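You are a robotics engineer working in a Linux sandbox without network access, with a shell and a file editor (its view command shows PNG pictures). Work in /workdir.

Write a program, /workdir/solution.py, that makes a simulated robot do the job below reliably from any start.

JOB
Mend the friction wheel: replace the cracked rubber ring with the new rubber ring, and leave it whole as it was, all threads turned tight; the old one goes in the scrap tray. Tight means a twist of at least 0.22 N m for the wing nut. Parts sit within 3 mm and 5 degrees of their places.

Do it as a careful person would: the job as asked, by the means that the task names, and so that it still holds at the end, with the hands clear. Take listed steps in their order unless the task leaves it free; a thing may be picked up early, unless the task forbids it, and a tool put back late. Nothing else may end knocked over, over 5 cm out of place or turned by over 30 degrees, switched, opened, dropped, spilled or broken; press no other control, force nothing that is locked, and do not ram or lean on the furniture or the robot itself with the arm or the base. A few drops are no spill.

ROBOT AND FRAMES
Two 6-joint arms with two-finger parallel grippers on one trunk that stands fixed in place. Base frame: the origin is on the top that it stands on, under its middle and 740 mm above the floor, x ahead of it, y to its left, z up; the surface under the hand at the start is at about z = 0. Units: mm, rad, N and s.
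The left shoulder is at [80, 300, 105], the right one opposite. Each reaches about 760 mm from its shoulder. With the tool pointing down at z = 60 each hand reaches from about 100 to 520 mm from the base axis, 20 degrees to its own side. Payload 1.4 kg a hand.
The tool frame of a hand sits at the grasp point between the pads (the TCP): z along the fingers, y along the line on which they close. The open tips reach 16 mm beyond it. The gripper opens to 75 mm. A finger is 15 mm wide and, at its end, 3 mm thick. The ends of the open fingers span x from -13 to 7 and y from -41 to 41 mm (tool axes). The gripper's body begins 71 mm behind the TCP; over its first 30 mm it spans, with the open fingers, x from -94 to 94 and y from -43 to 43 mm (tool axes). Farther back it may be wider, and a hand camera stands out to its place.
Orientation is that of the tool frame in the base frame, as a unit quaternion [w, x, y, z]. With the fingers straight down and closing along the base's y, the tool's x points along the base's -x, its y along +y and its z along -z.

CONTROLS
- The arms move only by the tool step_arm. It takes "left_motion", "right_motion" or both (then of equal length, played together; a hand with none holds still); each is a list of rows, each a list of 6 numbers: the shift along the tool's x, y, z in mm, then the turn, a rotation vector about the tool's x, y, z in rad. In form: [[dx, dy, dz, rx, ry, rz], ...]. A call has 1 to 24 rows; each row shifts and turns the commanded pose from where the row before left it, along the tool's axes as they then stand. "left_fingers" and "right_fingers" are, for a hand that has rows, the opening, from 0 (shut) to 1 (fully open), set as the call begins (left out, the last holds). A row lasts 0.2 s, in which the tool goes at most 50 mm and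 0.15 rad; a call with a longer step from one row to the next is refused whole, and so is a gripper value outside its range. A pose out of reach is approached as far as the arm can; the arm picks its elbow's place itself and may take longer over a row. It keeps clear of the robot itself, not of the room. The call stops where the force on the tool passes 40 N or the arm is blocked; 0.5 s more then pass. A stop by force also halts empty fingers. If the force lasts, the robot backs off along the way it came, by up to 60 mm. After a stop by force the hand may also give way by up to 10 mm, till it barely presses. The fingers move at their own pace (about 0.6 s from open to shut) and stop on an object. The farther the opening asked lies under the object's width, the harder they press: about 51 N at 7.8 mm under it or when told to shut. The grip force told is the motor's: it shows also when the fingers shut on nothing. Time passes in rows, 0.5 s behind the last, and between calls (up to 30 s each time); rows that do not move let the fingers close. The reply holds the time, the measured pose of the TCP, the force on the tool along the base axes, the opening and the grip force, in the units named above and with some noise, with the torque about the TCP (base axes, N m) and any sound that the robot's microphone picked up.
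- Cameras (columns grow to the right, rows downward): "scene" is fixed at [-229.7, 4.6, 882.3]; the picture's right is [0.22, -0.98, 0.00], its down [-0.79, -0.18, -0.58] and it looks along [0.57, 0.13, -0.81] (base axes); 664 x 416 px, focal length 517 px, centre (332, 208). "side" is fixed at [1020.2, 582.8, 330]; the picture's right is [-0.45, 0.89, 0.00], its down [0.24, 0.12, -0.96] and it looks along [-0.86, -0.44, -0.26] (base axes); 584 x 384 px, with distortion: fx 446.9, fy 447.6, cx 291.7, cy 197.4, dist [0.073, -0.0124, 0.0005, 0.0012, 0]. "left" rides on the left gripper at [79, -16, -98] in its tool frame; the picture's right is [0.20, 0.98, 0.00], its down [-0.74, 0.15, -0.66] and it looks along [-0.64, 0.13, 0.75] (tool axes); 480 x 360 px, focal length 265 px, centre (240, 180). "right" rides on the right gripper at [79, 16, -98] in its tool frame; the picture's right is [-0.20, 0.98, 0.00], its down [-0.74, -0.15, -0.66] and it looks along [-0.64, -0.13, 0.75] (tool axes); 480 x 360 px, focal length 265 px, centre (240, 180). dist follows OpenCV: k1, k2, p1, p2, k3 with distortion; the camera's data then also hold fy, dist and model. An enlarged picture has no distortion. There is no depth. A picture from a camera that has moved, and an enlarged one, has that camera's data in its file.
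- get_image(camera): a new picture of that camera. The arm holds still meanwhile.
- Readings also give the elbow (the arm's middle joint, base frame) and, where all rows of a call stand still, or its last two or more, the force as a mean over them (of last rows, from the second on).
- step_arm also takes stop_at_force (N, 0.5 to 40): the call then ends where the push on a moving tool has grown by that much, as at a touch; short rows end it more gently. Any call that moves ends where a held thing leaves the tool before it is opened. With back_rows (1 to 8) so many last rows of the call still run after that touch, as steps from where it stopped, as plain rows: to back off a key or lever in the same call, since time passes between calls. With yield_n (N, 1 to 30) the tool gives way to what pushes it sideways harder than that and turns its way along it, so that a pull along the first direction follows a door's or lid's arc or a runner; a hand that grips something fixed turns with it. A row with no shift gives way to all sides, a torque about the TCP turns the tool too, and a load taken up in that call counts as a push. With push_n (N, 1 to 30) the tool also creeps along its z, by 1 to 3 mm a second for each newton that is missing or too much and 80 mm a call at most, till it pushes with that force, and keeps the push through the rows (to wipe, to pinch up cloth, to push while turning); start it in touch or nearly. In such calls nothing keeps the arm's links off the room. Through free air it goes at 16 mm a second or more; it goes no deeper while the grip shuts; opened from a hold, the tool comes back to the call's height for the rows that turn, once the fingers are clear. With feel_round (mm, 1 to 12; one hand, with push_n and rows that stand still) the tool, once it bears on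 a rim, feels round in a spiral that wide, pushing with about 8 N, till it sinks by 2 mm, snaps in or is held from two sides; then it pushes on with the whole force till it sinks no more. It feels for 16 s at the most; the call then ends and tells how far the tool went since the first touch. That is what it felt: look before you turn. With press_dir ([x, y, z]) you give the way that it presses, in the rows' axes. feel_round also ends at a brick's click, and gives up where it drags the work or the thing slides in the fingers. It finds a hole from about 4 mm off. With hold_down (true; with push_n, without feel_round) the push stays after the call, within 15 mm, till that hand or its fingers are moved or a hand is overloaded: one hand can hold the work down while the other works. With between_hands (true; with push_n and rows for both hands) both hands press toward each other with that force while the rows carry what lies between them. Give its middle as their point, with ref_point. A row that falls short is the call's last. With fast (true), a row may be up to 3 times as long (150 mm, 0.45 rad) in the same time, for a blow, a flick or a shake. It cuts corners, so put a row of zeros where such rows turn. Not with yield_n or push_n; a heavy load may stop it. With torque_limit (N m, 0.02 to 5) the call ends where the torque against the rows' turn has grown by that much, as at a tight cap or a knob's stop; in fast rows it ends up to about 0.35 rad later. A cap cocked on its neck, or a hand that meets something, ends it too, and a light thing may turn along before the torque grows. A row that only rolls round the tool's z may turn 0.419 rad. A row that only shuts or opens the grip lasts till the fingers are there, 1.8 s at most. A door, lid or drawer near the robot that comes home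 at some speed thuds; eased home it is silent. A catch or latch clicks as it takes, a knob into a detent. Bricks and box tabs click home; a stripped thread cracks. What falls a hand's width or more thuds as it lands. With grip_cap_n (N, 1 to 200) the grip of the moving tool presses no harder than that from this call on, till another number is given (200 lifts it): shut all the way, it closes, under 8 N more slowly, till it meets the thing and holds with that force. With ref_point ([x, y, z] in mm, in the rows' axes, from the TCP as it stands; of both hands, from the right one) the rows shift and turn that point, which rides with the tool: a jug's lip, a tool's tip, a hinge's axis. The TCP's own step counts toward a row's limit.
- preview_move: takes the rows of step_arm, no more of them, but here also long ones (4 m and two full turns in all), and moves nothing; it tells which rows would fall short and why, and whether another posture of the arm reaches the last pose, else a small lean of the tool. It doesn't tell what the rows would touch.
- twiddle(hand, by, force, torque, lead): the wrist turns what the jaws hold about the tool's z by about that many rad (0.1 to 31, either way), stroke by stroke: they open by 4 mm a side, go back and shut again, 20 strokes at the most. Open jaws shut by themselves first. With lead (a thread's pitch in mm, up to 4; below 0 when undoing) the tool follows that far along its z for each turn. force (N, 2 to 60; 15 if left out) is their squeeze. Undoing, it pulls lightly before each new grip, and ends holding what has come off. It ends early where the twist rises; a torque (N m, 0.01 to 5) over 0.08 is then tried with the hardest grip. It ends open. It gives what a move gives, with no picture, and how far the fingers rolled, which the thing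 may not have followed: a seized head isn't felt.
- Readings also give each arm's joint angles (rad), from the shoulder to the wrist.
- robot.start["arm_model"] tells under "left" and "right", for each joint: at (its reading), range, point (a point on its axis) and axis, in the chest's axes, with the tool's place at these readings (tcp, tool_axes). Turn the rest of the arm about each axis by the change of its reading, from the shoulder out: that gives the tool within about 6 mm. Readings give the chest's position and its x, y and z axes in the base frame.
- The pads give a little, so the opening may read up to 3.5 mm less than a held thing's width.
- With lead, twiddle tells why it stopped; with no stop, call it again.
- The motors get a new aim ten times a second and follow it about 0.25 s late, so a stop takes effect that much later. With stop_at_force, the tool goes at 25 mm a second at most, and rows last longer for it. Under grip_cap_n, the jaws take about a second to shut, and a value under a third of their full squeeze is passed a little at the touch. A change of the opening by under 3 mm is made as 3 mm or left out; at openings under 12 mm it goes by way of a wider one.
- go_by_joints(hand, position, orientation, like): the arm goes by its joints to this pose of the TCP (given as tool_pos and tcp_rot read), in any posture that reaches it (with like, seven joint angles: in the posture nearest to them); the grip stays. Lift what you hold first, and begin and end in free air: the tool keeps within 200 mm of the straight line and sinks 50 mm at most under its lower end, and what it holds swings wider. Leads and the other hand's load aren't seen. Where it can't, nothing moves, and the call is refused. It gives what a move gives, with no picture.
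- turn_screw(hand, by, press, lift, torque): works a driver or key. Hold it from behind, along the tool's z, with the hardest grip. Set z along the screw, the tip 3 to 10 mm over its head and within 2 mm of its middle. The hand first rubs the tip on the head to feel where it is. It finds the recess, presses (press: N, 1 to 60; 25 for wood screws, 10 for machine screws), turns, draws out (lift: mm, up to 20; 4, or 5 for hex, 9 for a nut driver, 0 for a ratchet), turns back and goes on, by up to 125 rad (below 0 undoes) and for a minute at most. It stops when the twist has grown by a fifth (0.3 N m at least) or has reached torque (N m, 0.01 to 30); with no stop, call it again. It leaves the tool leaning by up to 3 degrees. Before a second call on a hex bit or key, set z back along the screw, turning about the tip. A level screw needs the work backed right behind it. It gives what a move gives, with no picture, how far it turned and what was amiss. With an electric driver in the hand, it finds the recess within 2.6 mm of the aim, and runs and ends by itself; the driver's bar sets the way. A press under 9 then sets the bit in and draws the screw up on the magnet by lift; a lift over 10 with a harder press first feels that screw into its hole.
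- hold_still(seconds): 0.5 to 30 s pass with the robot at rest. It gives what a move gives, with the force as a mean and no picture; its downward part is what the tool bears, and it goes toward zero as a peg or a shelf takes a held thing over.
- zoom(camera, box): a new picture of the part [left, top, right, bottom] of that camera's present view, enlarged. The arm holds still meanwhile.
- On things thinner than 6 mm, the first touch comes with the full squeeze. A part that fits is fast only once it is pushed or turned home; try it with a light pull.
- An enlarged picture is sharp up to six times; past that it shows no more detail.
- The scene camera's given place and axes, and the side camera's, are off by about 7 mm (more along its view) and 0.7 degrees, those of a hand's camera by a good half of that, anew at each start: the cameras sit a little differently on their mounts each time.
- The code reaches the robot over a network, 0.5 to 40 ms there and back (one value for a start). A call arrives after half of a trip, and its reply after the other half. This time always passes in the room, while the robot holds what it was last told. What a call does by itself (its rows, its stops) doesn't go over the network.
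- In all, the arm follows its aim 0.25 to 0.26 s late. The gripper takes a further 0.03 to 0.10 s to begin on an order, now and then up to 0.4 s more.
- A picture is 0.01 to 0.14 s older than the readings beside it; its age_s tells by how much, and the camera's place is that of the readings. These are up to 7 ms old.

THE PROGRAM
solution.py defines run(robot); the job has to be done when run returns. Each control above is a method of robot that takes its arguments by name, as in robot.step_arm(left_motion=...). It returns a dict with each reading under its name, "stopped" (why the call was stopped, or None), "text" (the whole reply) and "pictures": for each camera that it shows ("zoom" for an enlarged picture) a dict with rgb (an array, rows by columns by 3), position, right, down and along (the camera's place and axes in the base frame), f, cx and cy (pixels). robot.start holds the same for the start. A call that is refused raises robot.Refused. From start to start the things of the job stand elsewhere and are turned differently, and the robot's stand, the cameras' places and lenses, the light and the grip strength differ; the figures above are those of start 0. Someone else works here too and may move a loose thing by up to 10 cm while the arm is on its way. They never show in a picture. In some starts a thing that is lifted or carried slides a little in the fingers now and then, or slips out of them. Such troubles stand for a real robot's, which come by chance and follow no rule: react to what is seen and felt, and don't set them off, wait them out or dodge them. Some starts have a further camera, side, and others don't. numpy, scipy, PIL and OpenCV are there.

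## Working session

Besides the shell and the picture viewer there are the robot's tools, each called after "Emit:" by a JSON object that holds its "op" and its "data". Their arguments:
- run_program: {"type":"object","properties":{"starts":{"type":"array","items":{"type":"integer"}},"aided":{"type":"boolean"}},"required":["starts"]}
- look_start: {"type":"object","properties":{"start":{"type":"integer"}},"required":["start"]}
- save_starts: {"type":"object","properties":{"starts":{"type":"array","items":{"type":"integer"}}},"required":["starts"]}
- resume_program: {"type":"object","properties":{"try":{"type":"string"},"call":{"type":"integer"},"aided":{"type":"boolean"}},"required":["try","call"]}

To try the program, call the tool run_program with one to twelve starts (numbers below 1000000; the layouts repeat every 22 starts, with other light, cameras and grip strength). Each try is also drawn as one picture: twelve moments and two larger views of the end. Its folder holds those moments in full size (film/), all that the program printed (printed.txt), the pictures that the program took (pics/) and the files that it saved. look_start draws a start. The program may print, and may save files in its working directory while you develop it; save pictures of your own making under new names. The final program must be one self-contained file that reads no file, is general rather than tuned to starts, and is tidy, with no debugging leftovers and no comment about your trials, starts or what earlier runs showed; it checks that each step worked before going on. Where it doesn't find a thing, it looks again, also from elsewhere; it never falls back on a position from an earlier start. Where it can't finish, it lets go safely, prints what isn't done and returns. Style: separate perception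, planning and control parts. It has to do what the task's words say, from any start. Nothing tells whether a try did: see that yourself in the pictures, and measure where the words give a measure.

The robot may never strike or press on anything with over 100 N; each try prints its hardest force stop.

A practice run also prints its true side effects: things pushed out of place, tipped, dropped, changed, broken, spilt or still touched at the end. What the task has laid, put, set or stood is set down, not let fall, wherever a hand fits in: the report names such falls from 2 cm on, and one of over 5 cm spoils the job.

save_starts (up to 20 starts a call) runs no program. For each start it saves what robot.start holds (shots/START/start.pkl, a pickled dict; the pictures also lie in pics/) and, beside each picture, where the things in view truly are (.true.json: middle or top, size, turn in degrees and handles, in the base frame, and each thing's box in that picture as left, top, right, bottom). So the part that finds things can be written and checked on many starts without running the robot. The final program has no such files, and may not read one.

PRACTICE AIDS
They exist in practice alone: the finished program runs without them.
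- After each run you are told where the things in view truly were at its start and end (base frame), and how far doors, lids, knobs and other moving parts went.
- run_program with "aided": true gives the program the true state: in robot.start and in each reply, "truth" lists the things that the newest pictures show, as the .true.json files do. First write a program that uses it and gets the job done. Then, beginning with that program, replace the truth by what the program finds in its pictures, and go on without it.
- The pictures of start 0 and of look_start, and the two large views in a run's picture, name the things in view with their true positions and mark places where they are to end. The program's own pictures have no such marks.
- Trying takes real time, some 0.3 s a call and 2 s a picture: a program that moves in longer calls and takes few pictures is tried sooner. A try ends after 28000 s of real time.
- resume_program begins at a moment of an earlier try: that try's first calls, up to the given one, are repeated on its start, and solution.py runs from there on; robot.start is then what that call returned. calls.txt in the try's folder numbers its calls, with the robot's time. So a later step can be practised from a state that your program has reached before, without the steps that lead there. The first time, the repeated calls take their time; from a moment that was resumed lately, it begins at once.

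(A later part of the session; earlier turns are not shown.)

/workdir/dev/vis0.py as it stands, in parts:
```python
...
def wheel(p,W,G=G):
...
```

View /workdir/dev/b.png

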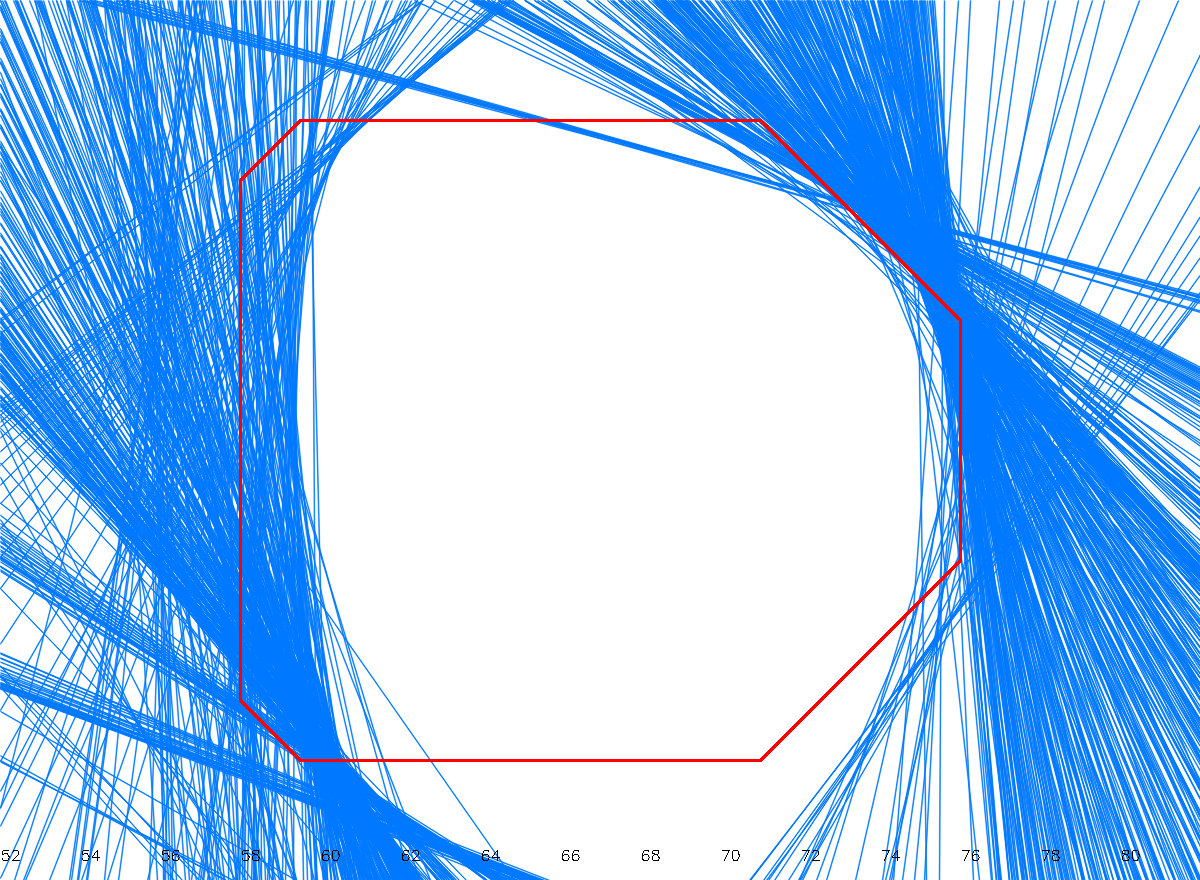

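```bash
mkdir -p /workdir/src; cd /workdir; cat > src/p0.py <<'EOF'
"""Replaces the rubber ring of the friction wheel.

One arm undoes the three wing nuts, parks them and the clamp plate on the table, lays the
cracked ring in the scrap tray, seats the new ring, and puts the plate and the nuts back.
The other arm only helps to search, and fetches the new ring if that lies out of reach.

Units are mm, rad, N and N m. A pose is a 4 x 4 matrix. The origin of a part lies in the
middle of its underside; that of the wheel lies on the table, with x towards a stud.
"""
from collections import namedtuple
from functools import cached_property

import cv2
import numpy as np
from scipy.optimize import least_squares
from scipy.spatial.transform import Rotation

# --------------------------------------------------------------------------------------
# Dimensions
# --------------------------------------------------------------------------------------

DISC_R, DISC_TOP = 68.0, 30.0
STUD_ANGLES = np.arange(3) * 2 * np.pi / 3
STUDS = 45.0 * np.stack([np.cos(STUD_ANGLES), np.sin(STUD_ANGLES), np.zeros(3)], 1)
STUD_TOP, STUD_TOP_R, PITCH = 58.5, 3.1, 1.25
RING_R, RING_WALL_R, RING_H = 76.0, 67.2, 16.0
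RING_SECTION = np.array([(58.5, 1), (59.5, 0), (70, 0), (73.2, 1.6), (75.2, 4.5), (76, 8),
                         (75.2, 11.5), (73.2, 14.4), (70, 16), (59.5, 16), (58.5, 15)])
PLATE_SEAT = DISC_TOP + RING_H
PLATE_R, PLATE_H, PLATE_EDGE, HOLE_R = 68.0, 2.5, 1.5, 4.6
HUB_R, HUB_BORE, HUB_TOP = 12.45, 9.3, 20.6
NUT_SEAT = PLATE_SEAT + PLATE_H
NUT_R, NUT_BORE, NUT_H, WING_H = 7.0, 4.2, 10.0, 19.5
WING_CREST = np.array([(8.5, 12.5), (10, 15), (11.5, 17.5), (13.2, 18.5), (15, 19.5), (16.2, 18.5)])
TRAY_HALF, TRAY_FLOOR, TRAY_RIM = 100.0, 4.0, 30.0
TIP, FULL_OPENING = 16.0, 75.0


# --------------------------------------------------------------------------------------
# Geometry
# --------------------------------------------------------------------------------------

def frame(rotation, position):
    pose = np.eye(4)
    pose[:3, :3], pose[:3, 3] = rotation, position
    return pose


def apply(pose, points):
    return np.asarray(points, float) @ pose[:3, :3].T + pose[:3, 3]


def invert(pose):
    return frame(pose[:3, :3].T, -pose[:3, :3].T @ pose[:3, 3])


def turn(vector):
    return cv2.Rodrigues(np.asarray(vector, float))[0]


def from_step(step):
    return frame(turn(step[3:6]), step[:3])


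def to_step(pose):
    return np.r_[pose[:3, 3], Rotation.from_matrix(pose[:3, :3]).as_rotvec()]


def shift(x=0.0, y=0.0, z=0.0):
    return frame(np.eye(3), [x, y, z])


def spin(angle):
    return frame(turn([0, 0, angle]), [0, 0, 0])


def flat(position, yaw=0.0):
    return frame(turn([0, 0, yaw]), position)


def at_height(point, height):
    return np.array([point[0], point[1], height], float)


def tool_down(position, heading, lean=0.0):
    """A tool that points down, its camera facing the heading and its fingers leaning that way."""
    return frame(turn([0, 0, heading]) @ turn([0, -lean, 0]) @ np.diag([-1.0, 1.0, -1.0]), position)


def yaw_of(pose):
    return np.arctan2(pose[1, 0], pose[0, 0])


def tilt_of(pose):
    return np.arccos(np.clip(pose[2, 2], -1, 1))


def heading_of(tool):
    return np.arctan2(-tool[0, 1], tool[1, 1])


def wrap(angle, period=2 * np.pi):
    return (angle + period / 2) % period - period / 2


def direction(angle):
    return np.stack([np.cos(angle), np.sin(angle), np.zeros_like(angle)], -1)


def apart(first, second):
    """The level distance between points."""
    return np.linalg.norm(np.asarray(first)[..., :2] - np.asarray(second)[..., :2], axis=-1)


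def orthonormal(matrix):
    u, _, v = np.linalg.svd(matrix)
    return u @ v

EOF
cat > src/p1.py <<'EOF'

# --------------------------------------------------------------------------------------
# Perception: pictures
# --------------------------------------------------------------------------------------

TABLE_COLOUR = np.array([0.82, 1.0, 1.17])
FINGER_HULLS = (
    np.array([(6, 0, 16), (6, 2.5, 15), (-5, 0, 16), (-15.5, 0, 5), (-25, 0, -8), (6, 8.5, -14),
              (6, 11, -27), (12, 0, -27), (-38, 0, -30)]),
    np.array([(6, 11, -27), (12, 0, -27), (-38, 0, -30), (-55, 0, -68), (20, 0, -68), (20, 16, -70), (0, 40, -66)]))
PALM_HULL = np.array([(x, y, z) for x, z in ((-26, -66), (10, -90)) for y in (-110, 110)])


def colour_balance(rgb):
    """Gains that take a camera's colour cast away, judged by the table, the bluest large thing."""
    pixels = cv2.GaussianBlur(rgb.astype(np.float32), (0, 0), 2)[::4, ::4].reshape(-1, 3)
    pixels = pixels[pixels[:, 2] > 80]
    blueness = (pixels[:, 2] - pixels[:, 0]) / (pixels[:, 2] + pixels[:, 0])
    table = np.median(pixels[blueness > np.percentile(blueness, 80)], 0)
    return (TABLE_COLOUR * table[1] / table).astype(np.float32)


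class Picture:
    """A picture with its camera's pose; its properties are maps of one feature each."""

    def __init__(self, raw, balance, pose=None, tool=None, opening=None):
        self.rgb, self.balance = raw["rgb"], balance
        self.focal = raw["f"]
        self.centre = np.array([raw["cx"], raw["cy"]]) - 0.5
        axes = orthonormal(np.stack([raw["right"], raw["down"], raw["along"]], 1))
        self.pose = frame(axes, raw["position"]) if pose is None else pose
        self.tool, self.opening = tool, opening

    @property
    def eye(self):
        return self.pose[:3, 3]

    def project(self, points):
        local = apply(invert(self.pose), points)
        return self.centre + self.focal * local[..., :2] / np.maximum(local[..., 2:], 1e-3)

    def cast(self, pixels, height):
        """Where the rays through these pixels meet the level plane at this height."""
        pixels = np.asarray(pixels, float)
        rays = np.concatenate([(pixels - self.centre) / self.focal, np.ones(pixels.shape[:-1] + (1,))], -1)
        rays = rays @ self.pose[:3, :3].T
        return self.eye + rays * (height - self.eye[2]) / np.minimum(rays[..., 2:], -1e-3)

    def sample(self, feature, pixels):
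        """A feature at these pixels; NaN outside the picture."""
        grid = np.clip(pixels, -9, 9000).astype(np.float32)
        values = cv2.remap(getattr(self, feature).astype(np.float32), grid.reshape(len(grid), -1, 2), None,
                           cv2.INTER_LINEAR, borderMode=cv2.BORDER_CONSTANT, borderValue=float("nan"))
        return values.reshape(grid.shape[:-1])

    def shows(self, mask, points):
        """Whether these points of the room appear within a mask and clear of the gripper."""
        pixels = self.project(points)
        return (self.sample(mask, pixels) > 0.5) & (self.sample("hidden", pixels) < 0.5)

    def sees(self, points):
        return self.sample("hidden", self.project(points)) < 0.5

    @cached_property
    def smooth(self):
        return cv2.GaussianBlur(self.rgb.astype(np.float32), (0, 0), 0.7) * self.balance

    @cached_property
    def value(self):
        return self.smooth.max(2) / 100

    @cached_property
    def brightness(self):
        return np.log(self.smooth.mean(2) + 10)

    @cached_property
    def goldness(self):
        return np.clip(self.smooth[..., :2].min(2) - self.smooth[..., 2], 0, None) / 100

    @cached_property
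    def blueness(self):
        return (self.smooth[..., 2] - self.smooth[..., 0]) / (self.smooth[..., 2] + self.smooth[..., 0] + 10)

    @cached_property
    def redness(self):
        return (self.smooth[..., 0] - self.smooth[..., 1:].max(2)) / (self.smooth[..., 0] + 20)

    @cached_property
    def gold(self):
        return (self.goldness * 100 / (self.smooth[..., :2].max(2) + 20) > 0.27) & ~self.red

    @cached_property
    def red(self):
        return self.redness > 0.35

    @cached_property
    def table_value(self):
        blue = (self.blueness > 0.11) & (self.value > 0.7)
        return np.median(self.value[blue]) if blue.mean() > 0.02 else 1.5

    @cached_property
    def table(self):
        return (self.blueness > 0.105) & (self.value > 0.55 * self.table_value) & (self.value < 1.6 * self.table_value)

    @cached_property
    def black(self):
        return (self.value < 0.5 * self.table_value) & (self.blueness < 0.09) & ~self.red

    @cached_property
    def brown(self):
        dull = (self.value > 0.42 * self.table_value) & (self.value < 1.25 * self.table_value)
        return dull & (self.blueness < -0.02) & ~self.red & ~self.gold

    @cached_property
    def hidden(self):
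        """Where a hand's camera sees its own gripper."""
        mask = np.zeros(self.rgb.shape[:2], np.uint8)
        if self.opening is not None:
            hulls = [(hull + [0, self.opening / 2, 0]) * [1, side, 1] for hull in FINGER_HULLS for side in (-1, 1)]
            for hull in hulls + [PALM_HULL]:
                corners = self.project(apply(self.tool, hull)).round().astype(np.int32)
                cv2.fillConvexPoly(mask, cv2.convexHull(corners), 1)
            size = 2 * int(1 + self.focal / 250) + 1
            mask = cv2.dilate(mask, np.ones((size, size), np.uint8))
        return mask


# --------------------------------------------------------------------------------------
# Perception: fitting the outlines of a part to the edges in a picture
# --------------------------------------------------------------------------------------

# At an outline, the feature rises outwards (sign 1), falls (-1) or does either (0).
Outline = namedtuple("Outline", "points along outward feature sign threshold")
Edge = namedtuple("Edge", "feature sign threshold")


class Fit(namedtuple("Fit", "pose support seen")):
    """A part's pose and, for each outline, how many points met an edge and how many were in view."""

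    def holds(self, share=0.5, least=30):
        return self.support.sum() >= max(least, share * self.seen.sum())


def circle(centre, radius, count, edge):
    outward = direction(np.arange(count) * 2 * np.pi / count)
    return Outline(np.asarray(centre) + radius * outward, np.cross([0, 0, 1.0], outward), outward, *edge)


def segment(start, end, outward, count, edge):
    start, end = np.asarray(start, float), np.asarray(end, float)
    along = np.tile((end - start) / np.linalg.norm(end - start), (count, 1))
    return Outline(np.linspace(start, end, count), along, np.tile(np.asarray(outward, float), (count, 1)), *edge)


def silhouette(centre, section, eye, outer, count, edge):
    """The outer or inner silhouette, seen from the eye, of a round part with this (radius, height) section."""
    outline, eye = circle(centre, 0, count, edge), eye - centre
    angles = np.arctan2(section[:, 0] - (outline.outward @ eye)[:, None], eye[2] - section[:, 1])
    radii, heights = section[angles.argmax(1) if outer else angles.argmin(1)].T
    return outline._replace(points=outline.points + outline.outward * radii[:, None] + np.outer(heights, [0, 0, 1]))


def find_edges(picture, pose, outline, reach):
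    """The strongest edge within so many pixels across each point of an outline."""
    at = picture.project(apply(pose, outline.points))
    tangent = picture.project(apply(pose, outline.points + 0.1 * outline.along)) - at
    normal = tangent[:, ::-1] * [1, -1] / (np.linalg.norm(tangent, axis=1, keepdims=True) + 1e-9)
    outward = picture.project(apply(pose, outline.points + 0.1 * outline.outward)) - at
    normal *= np.sign((outward * normal).sum(1, keepdims=True))
    offsets = np.arange(-reach - 1, reach + 1.01, 0.5)
    profile = picture.sample(outline.feature, at[:, None] + offsets[:, None] * normal[:, None])
    slope = np.nan_to_num(profile[:, 4:] - profile[:, :-4])
    slope = slope * outline.sign if outline.sign else np.abs(slope)
    rows, best = np.arange(len(at)), slope.argmax(1)
    peak = np.clip(best, 1, slope.shape[1] - 2)
    before, top, after = (slope[rows, peak + k] for k in (-1, 0, 1))
    fraction = np.clip(0.25 * (before - after) / np.minimum(before - 2 * top + after, -1e-9), -0.5, 0.5)
    edges = at + (offsets[peak + 2] + fraction)[:, None] * normal
    visible = picture.sample("hidden", at) < 0.1
    found = visible & (best == peak) & (top > outline.threshold) & (picture.sample("hidden", edges) < 0.1)
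    return visible, found, edges, normal


def fit_outlines(picture, pose, outlines, reaches, freedom):
    """Refines a pose; freedom is how far it may be off along and about its own axes."""
    freedom, step = np.asarray(freedom, float), np.zeros(6)
    points = np.concatenate([outline.points for outline in outlines])

    def misfit(trial):
        return ((picture.project(apply(pose @ from_step(trial * freedom), points)) - edges) * normals).sum(1)

    for reach in reaches:
        matches = [find_edges(picture, pose @ from_step(step * freedom), outline, reach) for outline in outlines]
        visible, found, edges, normals = (np.concatenate(column) for column in zip(*matches))
        for scale in np.geomspace(reach / 2, max(0.4, reach / 8), 6):
            error = misfit(step)
            slopes = np.stack([(misfit(step + 1e-4 * unit) - error) / 1e-4 for unit in np.eye(6)], 1) * found[:, None]
            weighted = slopes.T / (scale ** 2 + error ** 2)
            step = step - np.linalg.solve(weighted @ slopes + np.eye(6), weighted @ error + step)
    starts = np.cumsum([0] + [len(outline.points) for outline in outlines[:-1]])
    close = found & (np.abs(misfit(step)) < 1.0)
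    DEBUG.fit = (picture, pose @ from_step(step * freedom), outlines)  # dev
    return Fit(pose @ from_step(step * freedom), np.add.reduceat(close * 1, starts), np.add.reduceat(visible * 1, starts))


def finger_outlines(opening):
    edges = [((4.2, 0, 16), (-3.3, 0, 16), (0, 0, 1)), ((-6.3, 0, 14.5), (-14.8, 0, 5.5), (-1, 0, 1)),
             ((-16.6, 0, 3), (-24.2, 0, -7.4), (-1, 0, 0.6)), ((5.8, 4.1, 8.8), (5.6, 8.2, -12.8), (0, 1, 0))]
    offset = np.array([0, opening / 2, 0])
    return [segment((start + offset) * mirror, (end + offset) * mirror, outward * mirror, 12, Edge("value", 1, 0.08))
            for start, end, outward in edges for mirror in np.array([(1, -1, 1), (1, 1, 1)])]


ANY_EDGE = Edge("brightness", 0, 0.08)
INTO_GOLD, OUT_OF_GOLD = Edge("goldness", 1, 0.15), Edge("goldness", -1, 0.15)


def plate_outlines(height=0.0):
    return [circle((0, 0, height + PLATE_EDGE), PLATE_R, 160, OUT_OF_GOLD),
            circle((0, 0, height + HUB_TOP), HUB_BORE, 48, ANY_EDGE),
            circle((0, 0, height + HUB_TOP), HUB_R, 48, ANY_EDGE)]


def hole_outlines(eye):
    section = np.array([(HOLE_R, 0), (HOLE_R, PLATE_H)])
    return [silhouette(stud, section, eye, False, 32, INTO_GOLD) for stud in STUDS]


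def stud_outlines(studs=range(3)):
    return [circle(STUDS[k] + [0, 0, STUD_TOP], STUD_TOP_R, 24, ANY_EDGE) for k in studs]


def wheel_outlines(nuts):
    """The wheel with its plate on and tight nuts on these studs."""
    return (plate_outlines(PLATE_SEAT) + stud_outlines(k for k in range(3) if k not in nuts)
            + [circle(STUDS[k] + [0, 0, NUT_SEAT + NUT_H], NUT_R, 32, INTO_GOLD) for k in nuts])


def ring_outlines(eye, mask):
    feature, threshold = ("brightness", 0.2) if mask == "black" else ("blueness", 0.06)
    return [silhouette(np.zeros(3), RING_SECTION, eye, outer, 120, Edge(feature, 1 if outer else -1, threshold))
            for outer in (True, False)]


# --------------------------------------------------------------------------------------
# Perception: finding the things
# --------------------------------------------------------------------------------------

CELL = 5.0
GRID = np.stack(np.meshgrid(np.arange(0, 900, CELL), np.arange(-750, 750, CELL), [0.0], indexing="ij"), -1)[:, :, 0]
Spot = namedtuple("Spot", "position score")


def from_above(picture, mask, height):
    """A mask as it lies on the table's grid, for things at this height."""
    points = GRID + [0, 0, height]
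    steep = apart(points, picture.eye) < 3.5 * (picture.eye[2] - height)
    return picture.shows(mask, points) & steep


def spot_round(picture, height, bands, spokes=24):
    """The middle of the round thing that best shows each band's mask at that band's radius."""
    maps = {mask: from_above(picture, mask, height) for _, mask in bands}
    votes = np.zeros(GRID.shape[:2], np.float32)
    for way in direction(np.arange(spokes) * 2 * np.pi / spokes)[:, :2]:
        votes += np.all([np.roll(maps[mask], -np.round(radius * way / CELL).astype(int), (0, 1)) for radius, mask in bands], 0)
    votes = cv2.GaussianBlur(votes, (0, 0), 1.0) / spokes
    best = np.unravel_index(votes.argmax(), votes.shape)
    return Spot(GRID[best], votes[best])


def spot_wheel(picture):
    return spot_round(picture, PLATE_SEAT, [(30, "gold"), (55, "gold"), (105, "table")])


def spot_plate(picture):
    return spot_round(picture, PLATE_H, [(30, "gold"), (58, "gold"), (80, "table")])


def spot_ring(picture, mask):
    return spot_round(picture, RING_H / 2, [(38, "table"), (RING_WALL_R, mask), (97, "table")])


def spot_tray(picture):
    """The square that holds the most red and the least bare table; its position ends with its yaw."""
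    red, table = from_above(picture, "red", TRAY_RIM / 2), from_above(picture, "table", TRAY_RIM / 2)
    evidence = red.astype(np.float32) - table
    x, y = np.meshgrid(*[np.arange(-30, 31) * CELL] * 2, indexing="ij")
    best = Spot(None, -np.inf)
    for yaw in np.radians(np.arange(0, 90, 5)):
        extent = np.maximum(abs(x * np.cos(yaw) + y * np.sin(yaw)), abs(y * np.cos(yaw) - x * np.sin(yaw)))
        square = (extent < TRAY_HALF + CELL).astype(np.float32)
        scores = cv2.filter2D(evidence, -1, square / square.sum(), borderType=cv2.BORDER_CONSTANT)
        at = np.unravel_index(scores.argmax(), scores.shape)
        if scores[at] > best.score:
            best = Spot(np.r_[GRID[at], yaw], scores[at])
    return best

EOF
cat > dev/dbg.py <<'EOF'
class DEBUG: pass
EOF
cat > dev/mods.py <<'EOF'
import pickle,sys,json,glob,os
exec(open('/workdir/dev/dbg.py').read())
for f in sorted(glob.glob('/workdir/src/p*.py')): exec(compile(open(f).read(),f,'exec'))
np.set_printoptions(precision=2,suppress=True,linewidth=200)
def pics(run,side='left'):
    L=pickle.load(open(f'/workdir/runs/{run}/log.pkl','rb'));N=pickle.load(open(f'/workdir/runs/{run}/notes.pkl','rb'))
    out=[]
    for n in N:
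        i,pose,tool,op=n[:4]
        bal=n[4] if len(n)>4 else colour_balance(pickle.load(open('/workdir/shots/14/start.pkl','rb'))['pictures']['left']['rgb'])
        raw=list(L[i][2]['pictures'].values())[0]
        p=Picture(raw,bal,pose,tool,op);p.index=i;p.truth=L[i][2].get('truth');out.append(p)
    return out
def ck(run,name): return pickle.load(open(f'/workdir/runs/{run}/ck_{name}.pkl','rb'))[1]
def draw(p,items,scale=2):
    im=cv2.resize(p.rgb[...,::-1],None,fx=scale,fy=scale,interpolation=cv2.INTER_CUBIC)
    for pts,col in items:
        pts=np.asarray(pts,float);uv=(p.project(pts) if pts.shape[-1]==3 else pts)
        for u in np.clip((uv.reshape(-1,2)+.5)*scale-.5,-99,9999): cv2.circle(im,(int(u[0]*8),int(u[1]*8)),8,col,-1,cv2.LINE_AA,3)
    return im
def drawfit(scale=2):
    p,pose,os_=DEBUG.fit
    return draw(p,[(apply(pose,o.points),(0,0,255)) for o in os_],scale)
def grid(ims,cols,out='/workdir/dev/a.png'):
    h=max(i.shape[0] for i in ims);w=max(i.shape[1] for i in ims)
    M=np.zeros(((len(ims)+cols-1)//cols*h,cols*w,3),np.uint8)
    for k,i in enumerate(ims): M[k//cols*h:k//cols*h+i.shape[0],k%cols*w:k%cols*w+i.shape[1]]=i
    cv2.imwrite(out,M)
def shot(s):
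    S=pickle.load(open(f'/workdir/shots/{s}/start.pkl','rb'))
    T={t['name']:t for c in glob.glob(f'/workdir/shots/{s}/pics/*.true.json') for t in json.load(open(c))['things']}
    return S,T
EOF
cat > dev/t_spot.py <<'EOF'
from mods import *
import time
for s in range(40):
    S,T=shot(s);row=f'{s:2d}'
    ps=[Picture(S['pictures'][c],colour_balance(S['pictures'][c]['rgb'])) for c in ('scene','left','right')]
    for p,c in zip(ps[1:],('left','right')):
        w,x,y,z=S[c+'_tcp_rot'];p.tool=frame(Rotation.from_quat([x,y,z,w]).as_matrix(),S[c+'_tool_pos']);p.opening=75
    for name,f in (('clamp plate',spot_wheel),('new rubber ring',lambda p:spot_ring(p,'black')),('scrap tray',spot_tray)):
        row+=' |'
        for p in ps:
            r=f(p);e=apart(r.position,T[name]['centre']) if name in T else -1
            row+=f' {r.score:.2f}/{e:<4.0f}' if r.score>0.02 else '    -     '
    print(row)
EOF
time python3 dev/t_spot.py
```

```text
 0 | 0.53/9       -         -      | 0.36/10   0.03/792     -      | 0.63/6    0.86/15      -     
 1 | 0.48/13   0.22/4       -      | 0.67/18   0.03/713  0.03/351  | 0.54/19   0.57/6       -     
 2 | 0.41/9       -      0.03/282  | 0.79/14   0.02/896     -      | 0.89/12   0.80/6       -     
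 3 | 0.71/13   0.29/3       -      | 0.57/9       -         -      | 0.15/8    0.56/3       -     
 4 | 0.62/27   0.21/35      -      | 0.54/25      -      0.03/509  | 0.20/44   0.32/21      -     
 5 | 0.75/10   0.36/13      -      | 0.81/9    0.04/646     -      | 0.62/10   0.39/16      -     
 6 | 0.63/29   0.23/18      -      | 0.54/20   0.03/599     -      | 0.30/24   0.56/14      -     
 7 | 0.58/8    0.20/18      -      | 0.37/6    0.03/691     -      | 0.11/9    0.55/3       -     
 8 | 0.41/23   0.19/4       -      | 0.77/21      -         -      | 0.64/33   0.92/32      -     
 9 | 0.67/18   0.19/40   0.06/349  | 0.43/21      -         -      | 0.72/22   0.92/11      -     
10 | 0.70/23   0.26/26      -      | 0.69/12   0.03/659     -      | 0.35/21   0.42/9       -     
11 | 0.58/9    0.13/22      -      | 0.56/9    0.05/49      -      | 0.81/21   0.76/13      -     
12 | 0.41/8    0.30/22      -      | 0.21/2       -         -      | 0.21/8    0.57/16      -     
13 | 0.40/24   0.07/42   0.04/288  | 0.81/17   0.03/554  0.02/534  | 0.88/28   0.83/86      -     
14 | 0.84/3       -         -      | 0.82/8    0.03/740  0.03/241  | 0.67/5    0.84/55      -     
15 | 0.44/11   0.07/47      -      | 0.63/15   0.02/680  0.03/475  | 0.93/25   0.58/1       -     
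16 | 0.79/17   0.23/24      -      | 0.81/11   0.03/686     -      | 0.07/29   0.46/14      -     
17 | 0.57/19   0.25/33      -      | 0.88/20      -         -      | 0.87/31   0.57/28      -     
18 | 0.62/11   0.08/45   0.06/311  | 0.79/12      -         -      | 0.87/12   0.63/36      -     
19 | 0.80/15   0.12/11      -      | 0.86/10   0.03/436     -      | 0.86/19   0.75/13      -     
20 | 0.71/14   0.06/47      -      | 0.62/14   0.04/812  0.02/227  | 0.85/7    0.68/7       -     
21 | 0.85/12      -      0.15/11   | 0.24/32   0.03/498  0.47/8    | 0.94/21      -         -     
22 | 0.53/18      -         -      | 0.66/8    0.03/857  0.02/193  | 0.73/23   0.86/17      -     
23 | 0.83/29   0.21/4       -      | 0.74/30   0.04/627     -      | 0.42/34   0.53/14      -     
24 | 0.65/9       -         -      | 0.82/9    0.02/897  0.03/308  | 0.93/13   0.80/6       -     
25 | 0.65/44   0.29/15      -      | 0.58/38      -         -      | 0.37/35   0.56/7       -     
26 | 0.54/10   0.22/38      -      | 0.78/10      -      0.02/451  | 0.78/24   0.28/22      -     
27 | 0.62/4    0.36/18      -      | 0.78/3    0.03/706     -      | 0.27/6    0.41/8       -     
28 | 0.56/26   0.22/28      -      | 0.63/22      -         -      | 0.35/26   0.46/4       -     
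29 | 0.70/12   0.24/18      -      | 0.36/16   0.03/683     -      | 0.16/14   0.57/7       -     
30 | 0.58/3    0.22/9       -      | 0.88/11      -         -      | 0.90/12   0.96/47      -     
31 | 0.55/18   0.18/33   0.06/344  | 0.30/11      -         -      | 0.76/11   0.92/21      -     
32 | 0.65/22   0.24/28      -      | 0.92/19   0.03/637     -      | 0.45/14   0.39/3       -     
33 | 0.80/4    0.21/18      -      | 0.36/1    0.12/9       -      | 0.27/4    0.74/8       -     
34 | 0.53/18   0.28/22      -      | 0.79/10      -         -      | 0.30/38   0.59/17      -     
35 | 0.61/4    0.12/18   0.04/288  | 0.75/5    0.03/480     -      | 0.74/4    0.77/56      -     
36 | 0.79/14      -         -      | 0.80/14   0.03/714     -      | 0.82/23   0.83/55      -     
37 | 0.58/17   0.08/47      -      | 0.85/17   0.03/687  0.03/322  | 0.92/20   0.59/6       -     
38 | 0.81/4    0.23/25      -      | 0.41/8    0.02/498  0.03/505  | 0.16/3    0.40/7       -     
39 | 0.80/12   0.25/31      -      | 0.76/10      -      0.03/355  | 0.23/16   0.57/21      -     
real	0m42.446s
user	0m41.123s
sys	0m1.345s
```

```bash
cd /workdir; cat >> src/p1.py <<'EOF'

def stud_yaw(picture, pose, height):
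    """The turn of a plate that lays its three studs, holes or nuts on what isn't gold."""
    marks = np.concatenate([circle(stud + [0, 0, height], radius, 12, ANY_EDGE).points for stud in STUDS for radius in (2, 4)])
    yaws = np.radians(np.arange(120.0))
    points = np.array([apply(pose @ spin(yaw), marks) for yaw in yaws])
    hits = (picture.sees(points) & ~picture.shows("gold", points)).sum(1)
    return yaws[np.convolve(np.tile(hits, 3), np.ones(5), "same")[120:240].argmax()]


def fit_rim(picture, spot, height):
    """The pose, but for its yaw, of a plate whose underside lies this far above the pose."""
    rim = plate_outlines(height)[:1]
    return fit_outlines(picture, flat(spot.position), rim, [28, 20, 12, 5], [12, 12, 10, 0.07, 0.07, 0]).pose


def find_wheel(picture):
    """The whole wheel, nuts on."""
    spot = spot_wheel(picture)
    if spot.score < 0.1:
        return None
    pose = fit_rim(picture, spot, PLATE_SEAT)
    pose = pose @ spin(stud_yaw(picture, pose, NUT_SEAT + NUT_H))
    outlines, freedom = wheel_outlines(range(3)), [10, 10, 10, 0.07, 0.07, 0.1]
    pose = fit_outlines(picture, pose, outlines[:1] + outlines[3:], [10, 5], freedom).pose
    fit = fit_outlines(picture, pose, outlines, [3, 2], freedom)
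    return fit.pose if fit.holds(0.55, 120) else None


def fit_plate(picture, pose, slack=4.0):
    eye, freedom = apply(invert(pose), picture.eye), [slack] * 3 + [slack / 80] * 3
    pose = fit_outlines(picture, pose, plate_outlines()[:1], [4 * slack, 2 * slack, 4], freedom[:5] + [0]).pose
    pose = pose @ spin(wrap(stud_yaw(picture, pose, PLATE_EDGE), 2 * np.pi / 3))
    fit = fit_outlines(picture, pose, plate_outlines() + hole_outlines(eye), [4, 3, 2], freedom)
    return fit.pose if fit.holds(0.55, 100) and (fit.support[3:] > 8).sum() >= 2 else None


def find_plate(picture):
    """The plate lying on the table."""
    spot = spot_plate(picture)
    return fit_plate(picture, fit_rim(picture, spot, 0)) if spot.score > 0.1 else None


def fit_ring(picture, pose, mask, slack=4.0, tilt=0.04):
    for reaches in ([3 * slack, 1.5 * slack], [4, 2]):
        outlines = ring_outlines(apply(invert(pose), picture.eye), mask)
        fit = fit_outlines(picture, pose, outlines, reaches, [slack] * 3 + [tilt, tilt, 0])
        pose = fit.pose
    return pose if fit.holds(0.5, 60) else None


def find_ring(picture, mask):
    """The black or the brown ring lying on the table."""
    spot = spot_ring(picture, mask)
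    return fit_ring(picture, flat(spot.position), mask, 7.0, 0.07) if spot.score > 0.1 else None


def find_tray(picture):
    spot = spot_tray(picture)
    if spot.score < 0.15:
        return None
    pose = flat(spot.position[:3], spot.position[3])
    eye, outlines = apply(invert(pose), picture.eye), []
    for way in direction(np.arange(4) * np.pi / 2):
        middle = TRAY_HALF * way + [0, 0, TRAY_RIM * (eye @ way < TRAY_HALF)]
        across = np.cross([0, 0, 0.8 * TRAY_HALF], way)
        outlines.append(segment(middle - across, middle + across, way, 30, Edge("redness", -1, 0.15)))
    fit = fit_outlines(picture, pose, outlines, [14, 8, 4], [8, 8, 3, 0.005, 0.005, 0.1])
    return fit.pose if (fit.support > 5).sum() >= 3 else None


def wing_yaw(picture, nut, feature):
    """The turn of an upright nut that lays the crests of its wings on the least of a background's feature."""
    crests = np.array([(side * radius, y, height) for radius, height in WING_CREST for side in (-1, 1) for y in (-1, 0, 1)])
    yaws = np.radians(np.arange(0, 180, 3.0))
    points = np.array([apply(nut @ spin(yaw), crests) for yaw in yaws])
    values = picture.sample(feature, picture.project(points))
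    background = np.nanmedian(values)
    evidence = np.where(picture.sees(points), background - values, 0).sum(1)
    return yaws[np.convolve(np.tile(evidence, 3), np.ones(3), "same")[60:120].argmax()]


def nut_outlines(background):
    """The edges of a nut's top face; its flanks mirror the background."""
    return [circle((0, 0, NUT_H), NUT_R, 40, Edge(background, 1, 0.04)),
            circle((0, 0, NUT_H), NUT_BORE, 32, Edge(background, -1, 0.04))]


def spot_nut(picture, near, within):
    """The upright nut on the table that shows best within so far of a place: a grey top round a bore."""
    steps = np.arange(-within - 30, within + 30, 0.7)
    points = np.stack(np.meshgrid(near[0] + steps, near[1] + steps, [NUT_H], indexing="ij"), -1)[:, :, 0]
    seen = picture.sees(points)
    grey = np.nan_to_num(np.clip(1 - picture.sample("blueness", picture.project(points)) / 0.15, 0, 1)) * seen
    table = (picture.shows("table", points) | ~seen).astype(np.float32)
    radius = np.hypot(*np.meshgrid(*[np.arange(-40, 41) * 0.7] * 2))

    def mean(image, inner, outer):
        band = ((radius >= inner) & (radius < outer)).astype(np.float32)
        return cv2.filter2D(image.astype(np.float32), -1, band / band.sum())

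    scores = (mean(grey, NUT_BORE + 0.5, NUT_R - 0.5) - mean(grey, NUT_R + 1, NUT_R + 4)) * mean(table, 20, 28) ** 2
    scores *= apart(points, near) < within
    best = np.unravel_index(scores.argmax(), scores.shape)
    return Spot(at_height(points[best], 0), scores[best])


def find_nut(picture, near, within):
    """A nut standing on the table, with x along its wings."""
    spot = spot_nut(picture, near, within)
    if spot.score < 0.3:
        return None
    fit = fit_outlines(picture, flat(spot.position), nut_outlines("blueness"), [4, 2], [2, 2, 1, 0, 0, 0])
    return fit.pose @ spin(wing_yaw(picture, fit.pose, "blueness")) if fit.holds(0.35, 20) else None

EOF
cat > dev/t_fine.py <<'EOF'
from mods import *
ims=[]
for run in ('005_start1','005_start14','005_start21','005_start4'):
    L=pickle.load(open(f'/workdir/runs/{run}/log.pkl','rb'));h='right' if run.endswith('21') else 'left'
    bal=colour_balance(L[0][2]['pictures'][h]['rgb']);last=L[0][2];row=''
    for n,k,r in L[1:]:
        if h+'_tool_pos' in r: last=r
        for c,raw in r.get('pictures',{}).items():
            if c not in (h,'zoom'): continue
            w,x,y,z=last[h+'_tcp_rot'];tool=frame(Rotation.from_quat([x,y,z,w]).as_matrix(),last[h+'_tool_pos'])
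            p=Picture(raw,bal,None,tool,last[h+'_opening']);DEBUG.fit=None
            f=find_wheel(p);s=spot_wheel(p)
            row+=f' {c[0]}{s.score:.2f}:'+('-' if f is None else f'{apart(f[:3,3],s.position):.0f},{np.degrees(yaw_of(f))%120:.0f}')
            if f is None: ims.append(drawfit(1) if DEBUG.fit else draw(p,[],1))
    print(run,row)
if ims: grid(ims[:16],4)
EOF
time python3 dev/t_fine.py
```

```text
005_start1  l0.21:19,106 z0.10:- l0.22:17,106 z0.11:- l0.26:18,106 z0.13:- l0.29:16,106 z0.11:- l0.32:20,106 z0.11:- l0.20:19,106 z0.10:- l0.35:7,106 z0.31:8,106 l0.33:3,106 z0.23:26,106 l0.34:14,106 z0.24:27,106 l0.35:19,106 z0.26:25,106 l0.39:5,106 z0.32:23,106 l0.45:15,107 z0.33:17,106 l0.33:24,106 z0.29:25,106 l0.35:8,106 z0.27:18,106 l0.38:1,106 z0.28:21,106 l0.43:10,106 z0.27:17,106 l0.34:10,106 z0.23:29,106 l0.38:1,106 z0.27:25,106 l0.33:2,106 z0.23:18,106 l0.31:3,106 z0.25:15,106 l0.35:13,106 z0.26:20,106 l0.33:2,106 z0.24:14,106
005_start14  l0.07:- z0.00:- l0.06:- z0.00:- l0.06:- z0.00:- l0.07:- z0.00:- l0.07:- z0.00:- l0.07:- z0.00:- l0.37:17,108 z0.43:7,108 l0.38:9,108 z0.29:19,108 l0.44:2,108 z0.33:17,108 l0.30:13,109 z0.32:20,109 l0.45:5,109 z0.33:9,109 l0.45:11,109 z0.34:9,109 l0.37:14,108 z0.35:18,108 l0.44:5,108 z0.37:17,108 l0.45:8,108 z0.37:10,108 l0.39:10,108 z0.30:20,108 l0.35:3,108 z0.29:18,108 l0.45:2,109 z0.34:12,109 l0.36:14,108 z0.29:17,109 l0.48:14,109 z0.43:21,109 l0.40:13,108 z0.30:17,108 l0.39:9,108 z0.28:22,108
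005_start21  r0.10:- z0.00:- r0.22:- z0.00:- r0.27:- z0.00:- r0.26:- z0.00:- r0.26:- z0.00:- r0.10:- z0.00:- r0.45:7,77 z0.39:19,77 r0.45:5,77 z0.33:13,77 r0.42:6,77 z0.31:- r0.34:16,77 z0.29:20,77 r0.44:7,77 z0.26:- r0.38:24,77 z0.22:24,77 r0.38:11,77 z0.32:15,77 r0.45:5,77 z0.32:16,77 r0.47:6,77 z0.36:21,77 r0.33:14,76 z0.26:24,77 r0.39:23,77 z0.30:24,77 r0.47:5,77 z0.33:25,77 r0.43:6,77 z0.32:13,77 r0.45:23,77 z0.37:23,77 r0.45:10,77 z0.33:19,77 r0.43:18,77 z0.30:18,77
005_start4  l0.09:- z0.00:- l0.18:- z0.00:- l0.28:42,104 z0.00:- l0.31:41,104 z0.00:- l0.35:40,104 z0.00:- l0.09:- z0.00:- l0.43:5,104 z0.39:8,104 l0.41:4,104 z0.32:14,104 l0.41:12,104 z0.31:19,105 l0.47:4,105 z0.30:21,105 l0.45:5,105 z0.33:26,105 l0.41:15,105 z0.33:22,105 l0.45:22,104 z0.34:18,104 l0.47:9,104 z0.38:14,104 l0.47:2,104 z0.38:25,104 l0.49:16,104 z0.32:22,105 l0.46:10,104 z0.32:14,104 l0.47:3,105 z0.37:23,105 l0.39:11,104 z0.32:13,105 l0.43:6,105 z0.41:13,105 l0.40:11,105 z0.34:13,105 l0.40:8,104 z0.31:15,105
real	0m28.109s
user	0m27.273s
sys	0m0.964s
```

```bash
cd /workdir; sed -i 's/\[(30, "gold"), (55, "gold"), (105, "table")\]/[(28, "gold"), (60, "gold"), (90, "table")]/; s/\[(30, "gold"), (58, "gold"), (80, "table")\]/[(28, "gold"), (60, "gold"), (78, "table")]/' src/p1.py; python3 dev/t_fine.py; cat > dev/t_fine2.py <<'EOF'
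from mods import *
A=pics('009_start14');B=pics('010_start14');C=pics('008_start14');W=ck('010_start14','bare')['wheel']
ims=[]
def show(tag,f):
    print(tag,None if f is None else (f[:3,3],np.degrees([yaw_of(f),tilt_of(f)])))
    if DEBUG.fit: ims.append(drawfit(1))
    DEBUG.fit=None
show('plate',find_plate(B[1]))
for k in (4,5,6): show('held',fit_plate(A[k],A[k].tool@shift(z=21.5)@frame(np.diag([-1.,1,-1]),[0,0,0])))
for k in (13,14): show('ring',find_ring(B[k],'black'))
for p in (A[0],A[6],B[1],B[5],B[7]): show('tray',find_tray(p))
for p,near,w in [(C[3],[420,200],20),(C[7],[370,230],20),(C[11],[310,240],20),(A[0],[420,200],20),(A[0],[370,230],20),(A[0],[310,240],20),(A[0],[400,300],120),(B[9],[400,200],120),(B[13],[200,0],120)]:
    s=spot_nut(p,near,w);f=find_nut(p,near,w);show(f'nut {s.score:.2f}',f)
    if f is not None: ims[-1]=draw(p,[(apply(f,o.points),(0,0,255)) for o in nut_outlines('blueness')]+[(apply(f,[(s*r,0,h) for r,h in WING_CREST for s in(1,-1)]),(0,255,0))],1)
for p in (C[0],C[4],C[8]):
    print([np.degrees(wrap(yaw_of(W)+wing_yaw(p,W@shift(*s)@shift(z=NUT_SEAT),'goldness'),np.pi)).round() for s in STUDS])
grid(ims,4)
EOF
time python3 dev/t_fine2.py
```

```text
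005_start1  l0.25:5,106 z0.09:- l0.32:6,106 z0.14:- l0.28:4,106 z0.10:- l0.33:1,106 z0.10:- l0.43:5,106 z0.12:- l0.26:5,106 z0.09:- l0.38:2,106 z0.39:3,106 l0.36:9,106 z0.33:7,106 l0.35:7,106 z0.29:3,106 l0.44:5,106 z0.37:3,106 l0.49:3,106 z0.49:2,106 l0.44:2,107 z0.46:2,106 l0.41:4,106 z0.35:3,106 l0.36:4,106 z0.32:11,106 l0.42:4,106 z0.40:1,106 l0.41:1,106 z0.38:1,106 l0.37:2,106 z0.31:9,106 l0.41:6,106 z0.36:8,106 l0.36:2,106 z0.32:7,106 l0.31:9,106 z0.28:11,106 l0.38:3,106 z0.40:10,106 l0.38:2,106 z0.33:7,106
005_start14  l0.05:- z0.00:- l0.04:- z0.00:- l0.04:- z0.00:- l0.05:- z0.00:- l0.04:- z0.00:- l0.04:- z0.00:- l0.40:2,108 z0.54:2,108 l0.43:7,108 z0.41:4,108 l0.46:2,108 z0.42:6,108 l0.33:2,109 z0.42:5,109 l0.51:3,109 z0.46:8,109 l0.41:4,109 z0.40:3,109 l0.35:8,108 z0.46:2,108 l0.47:6,108 z0.47:5,108 l0.48:2,108 z0.54:5,108 l0.44:3,108 z0.44:2,108 l0.38:4,108 z0.39:4,108 l0.50:2,109 z0.52:2,109 l0.43:1,108 z0.44:4,109 l0.48:7,109 z0.51:7,109 l0.44:7,108 z0.45:5,108 l0.45:7,108 z0.41:4,108
005_start21  r0.08:- z0.00:- r0.16:- z0.00:- r0.15:- z0.00:- r0.15:- z0.00:- r0.15:- z0.00:- r0.09:- z0.00:- r0.49:2,77 z0.49:6,77 r0.49:5,77 z0.41:5,77 r0.47:6,77 z0.35:6,77 r0.41:6,77 z0.32:6,77 r0.44:7,77 z0.38:10,77 r0.40:8,77 z0.33:8,77 r0.44:6,77 z0.39:6,77 r0.48:5,77 z0.38:6,77 r0.51:6,77 z0.48:6,77 r0.34:1,76 z0.38:2,77 r0.34:3,77 z0.41:5,77 r0.51:2,77 z0.47:5,77 r0.49:5,77 z0.42:6,77 r0.47:1,77 z0.39:8,77 r0.52:5,77 z0.52:5,77 r0.49:4,77 z0.42:5,77
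005_start4  l0.06:- z0.00:- l0.19:- z0.00:- l0.24:29,104 z0.00:- l0.25:28,104 z0.00:- l0.29:31,104 z0.00:- l0.06:- z0.00:- l0.47:1,104 z0.49:1,104 l0.45:4,104 z0.40:5,104 l0.45:4,104 z0.40:4,105 l0.51:1,105 z0.44:6,105 l0.50:5,105 z0.49:2,105 l0.41:4,105 z0.42:4,105 l0.48:4,104 z0.42:4,104 l0.47:4,104 z0.41:4,104 l0.52:3,104 z0.47:6,104 l0.48:2,104 z0.44:2,105 l0.46:4,104 z0.44:4,104 l0.50:3,105 z0.43:4,105 l0.44:7,104 z0.39:5,105 l0.46:6,105 z0.43:11,105 l0.44:4,105 z0.45:5,105 l0.43:6,104 z0.38:12,105
plate (array([330.6 , 371.88,  -2.78]), array([37.22,  1.38]))
held (array([323.64,  94.29,  67.08]), array([-14.77,   0.61]))
held (array([324.83,  93.21,  78.68]), array([-14.78,   0.43]))
held (array([443.85, 322.16,  75.55]), array([26.27,  0.17]))
ring (array([198.65, -79.79,   7.18]), array([-0.02,  2.07]))
ring (array([200.48, -78.16,   6.03]), array([-0.01,  1.52]))
tray None
tray (array([585.53, 266.73,  -4.62]), array([33.87,  0.37]))
tray None
tray None
tray None
nut 0.89 (array([423.04, 200.07,  -2.31]), array([144.,   0.]))
nut 0.62 (array([367.62, 226.66,  -3.88]), array([147.,   0.]))
nut 0.66 (array([305.17, 234.82,  -3.65]), array([144.,   0.]))
nut 0.56 (array([416.58, 201.24,   0.47]), array([144.,   0.]))
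nut 0.50 (array([366.74, 228.19,  -0.04]), array([147.,   0.]))
nut 0.14 None
nut 0.56 (array([416.65, 201.22,   0.41]), array([144.,   0.]))
nut 0.79 (array([306.87, 232.89,   0.42]), array([144.,   0.]))
nut 0.43 None
[np.float64(45.0), np.float64(48.0), np.float64(36.0)]
[np.float64(18.0), np.float64(36.0), np.float64(60.0)]
[np.float64(3.0), np.float64(12.0), np.float64(45.0)]
real	0m5.321s
user	0m4.785s
sys	0m0.714s
```

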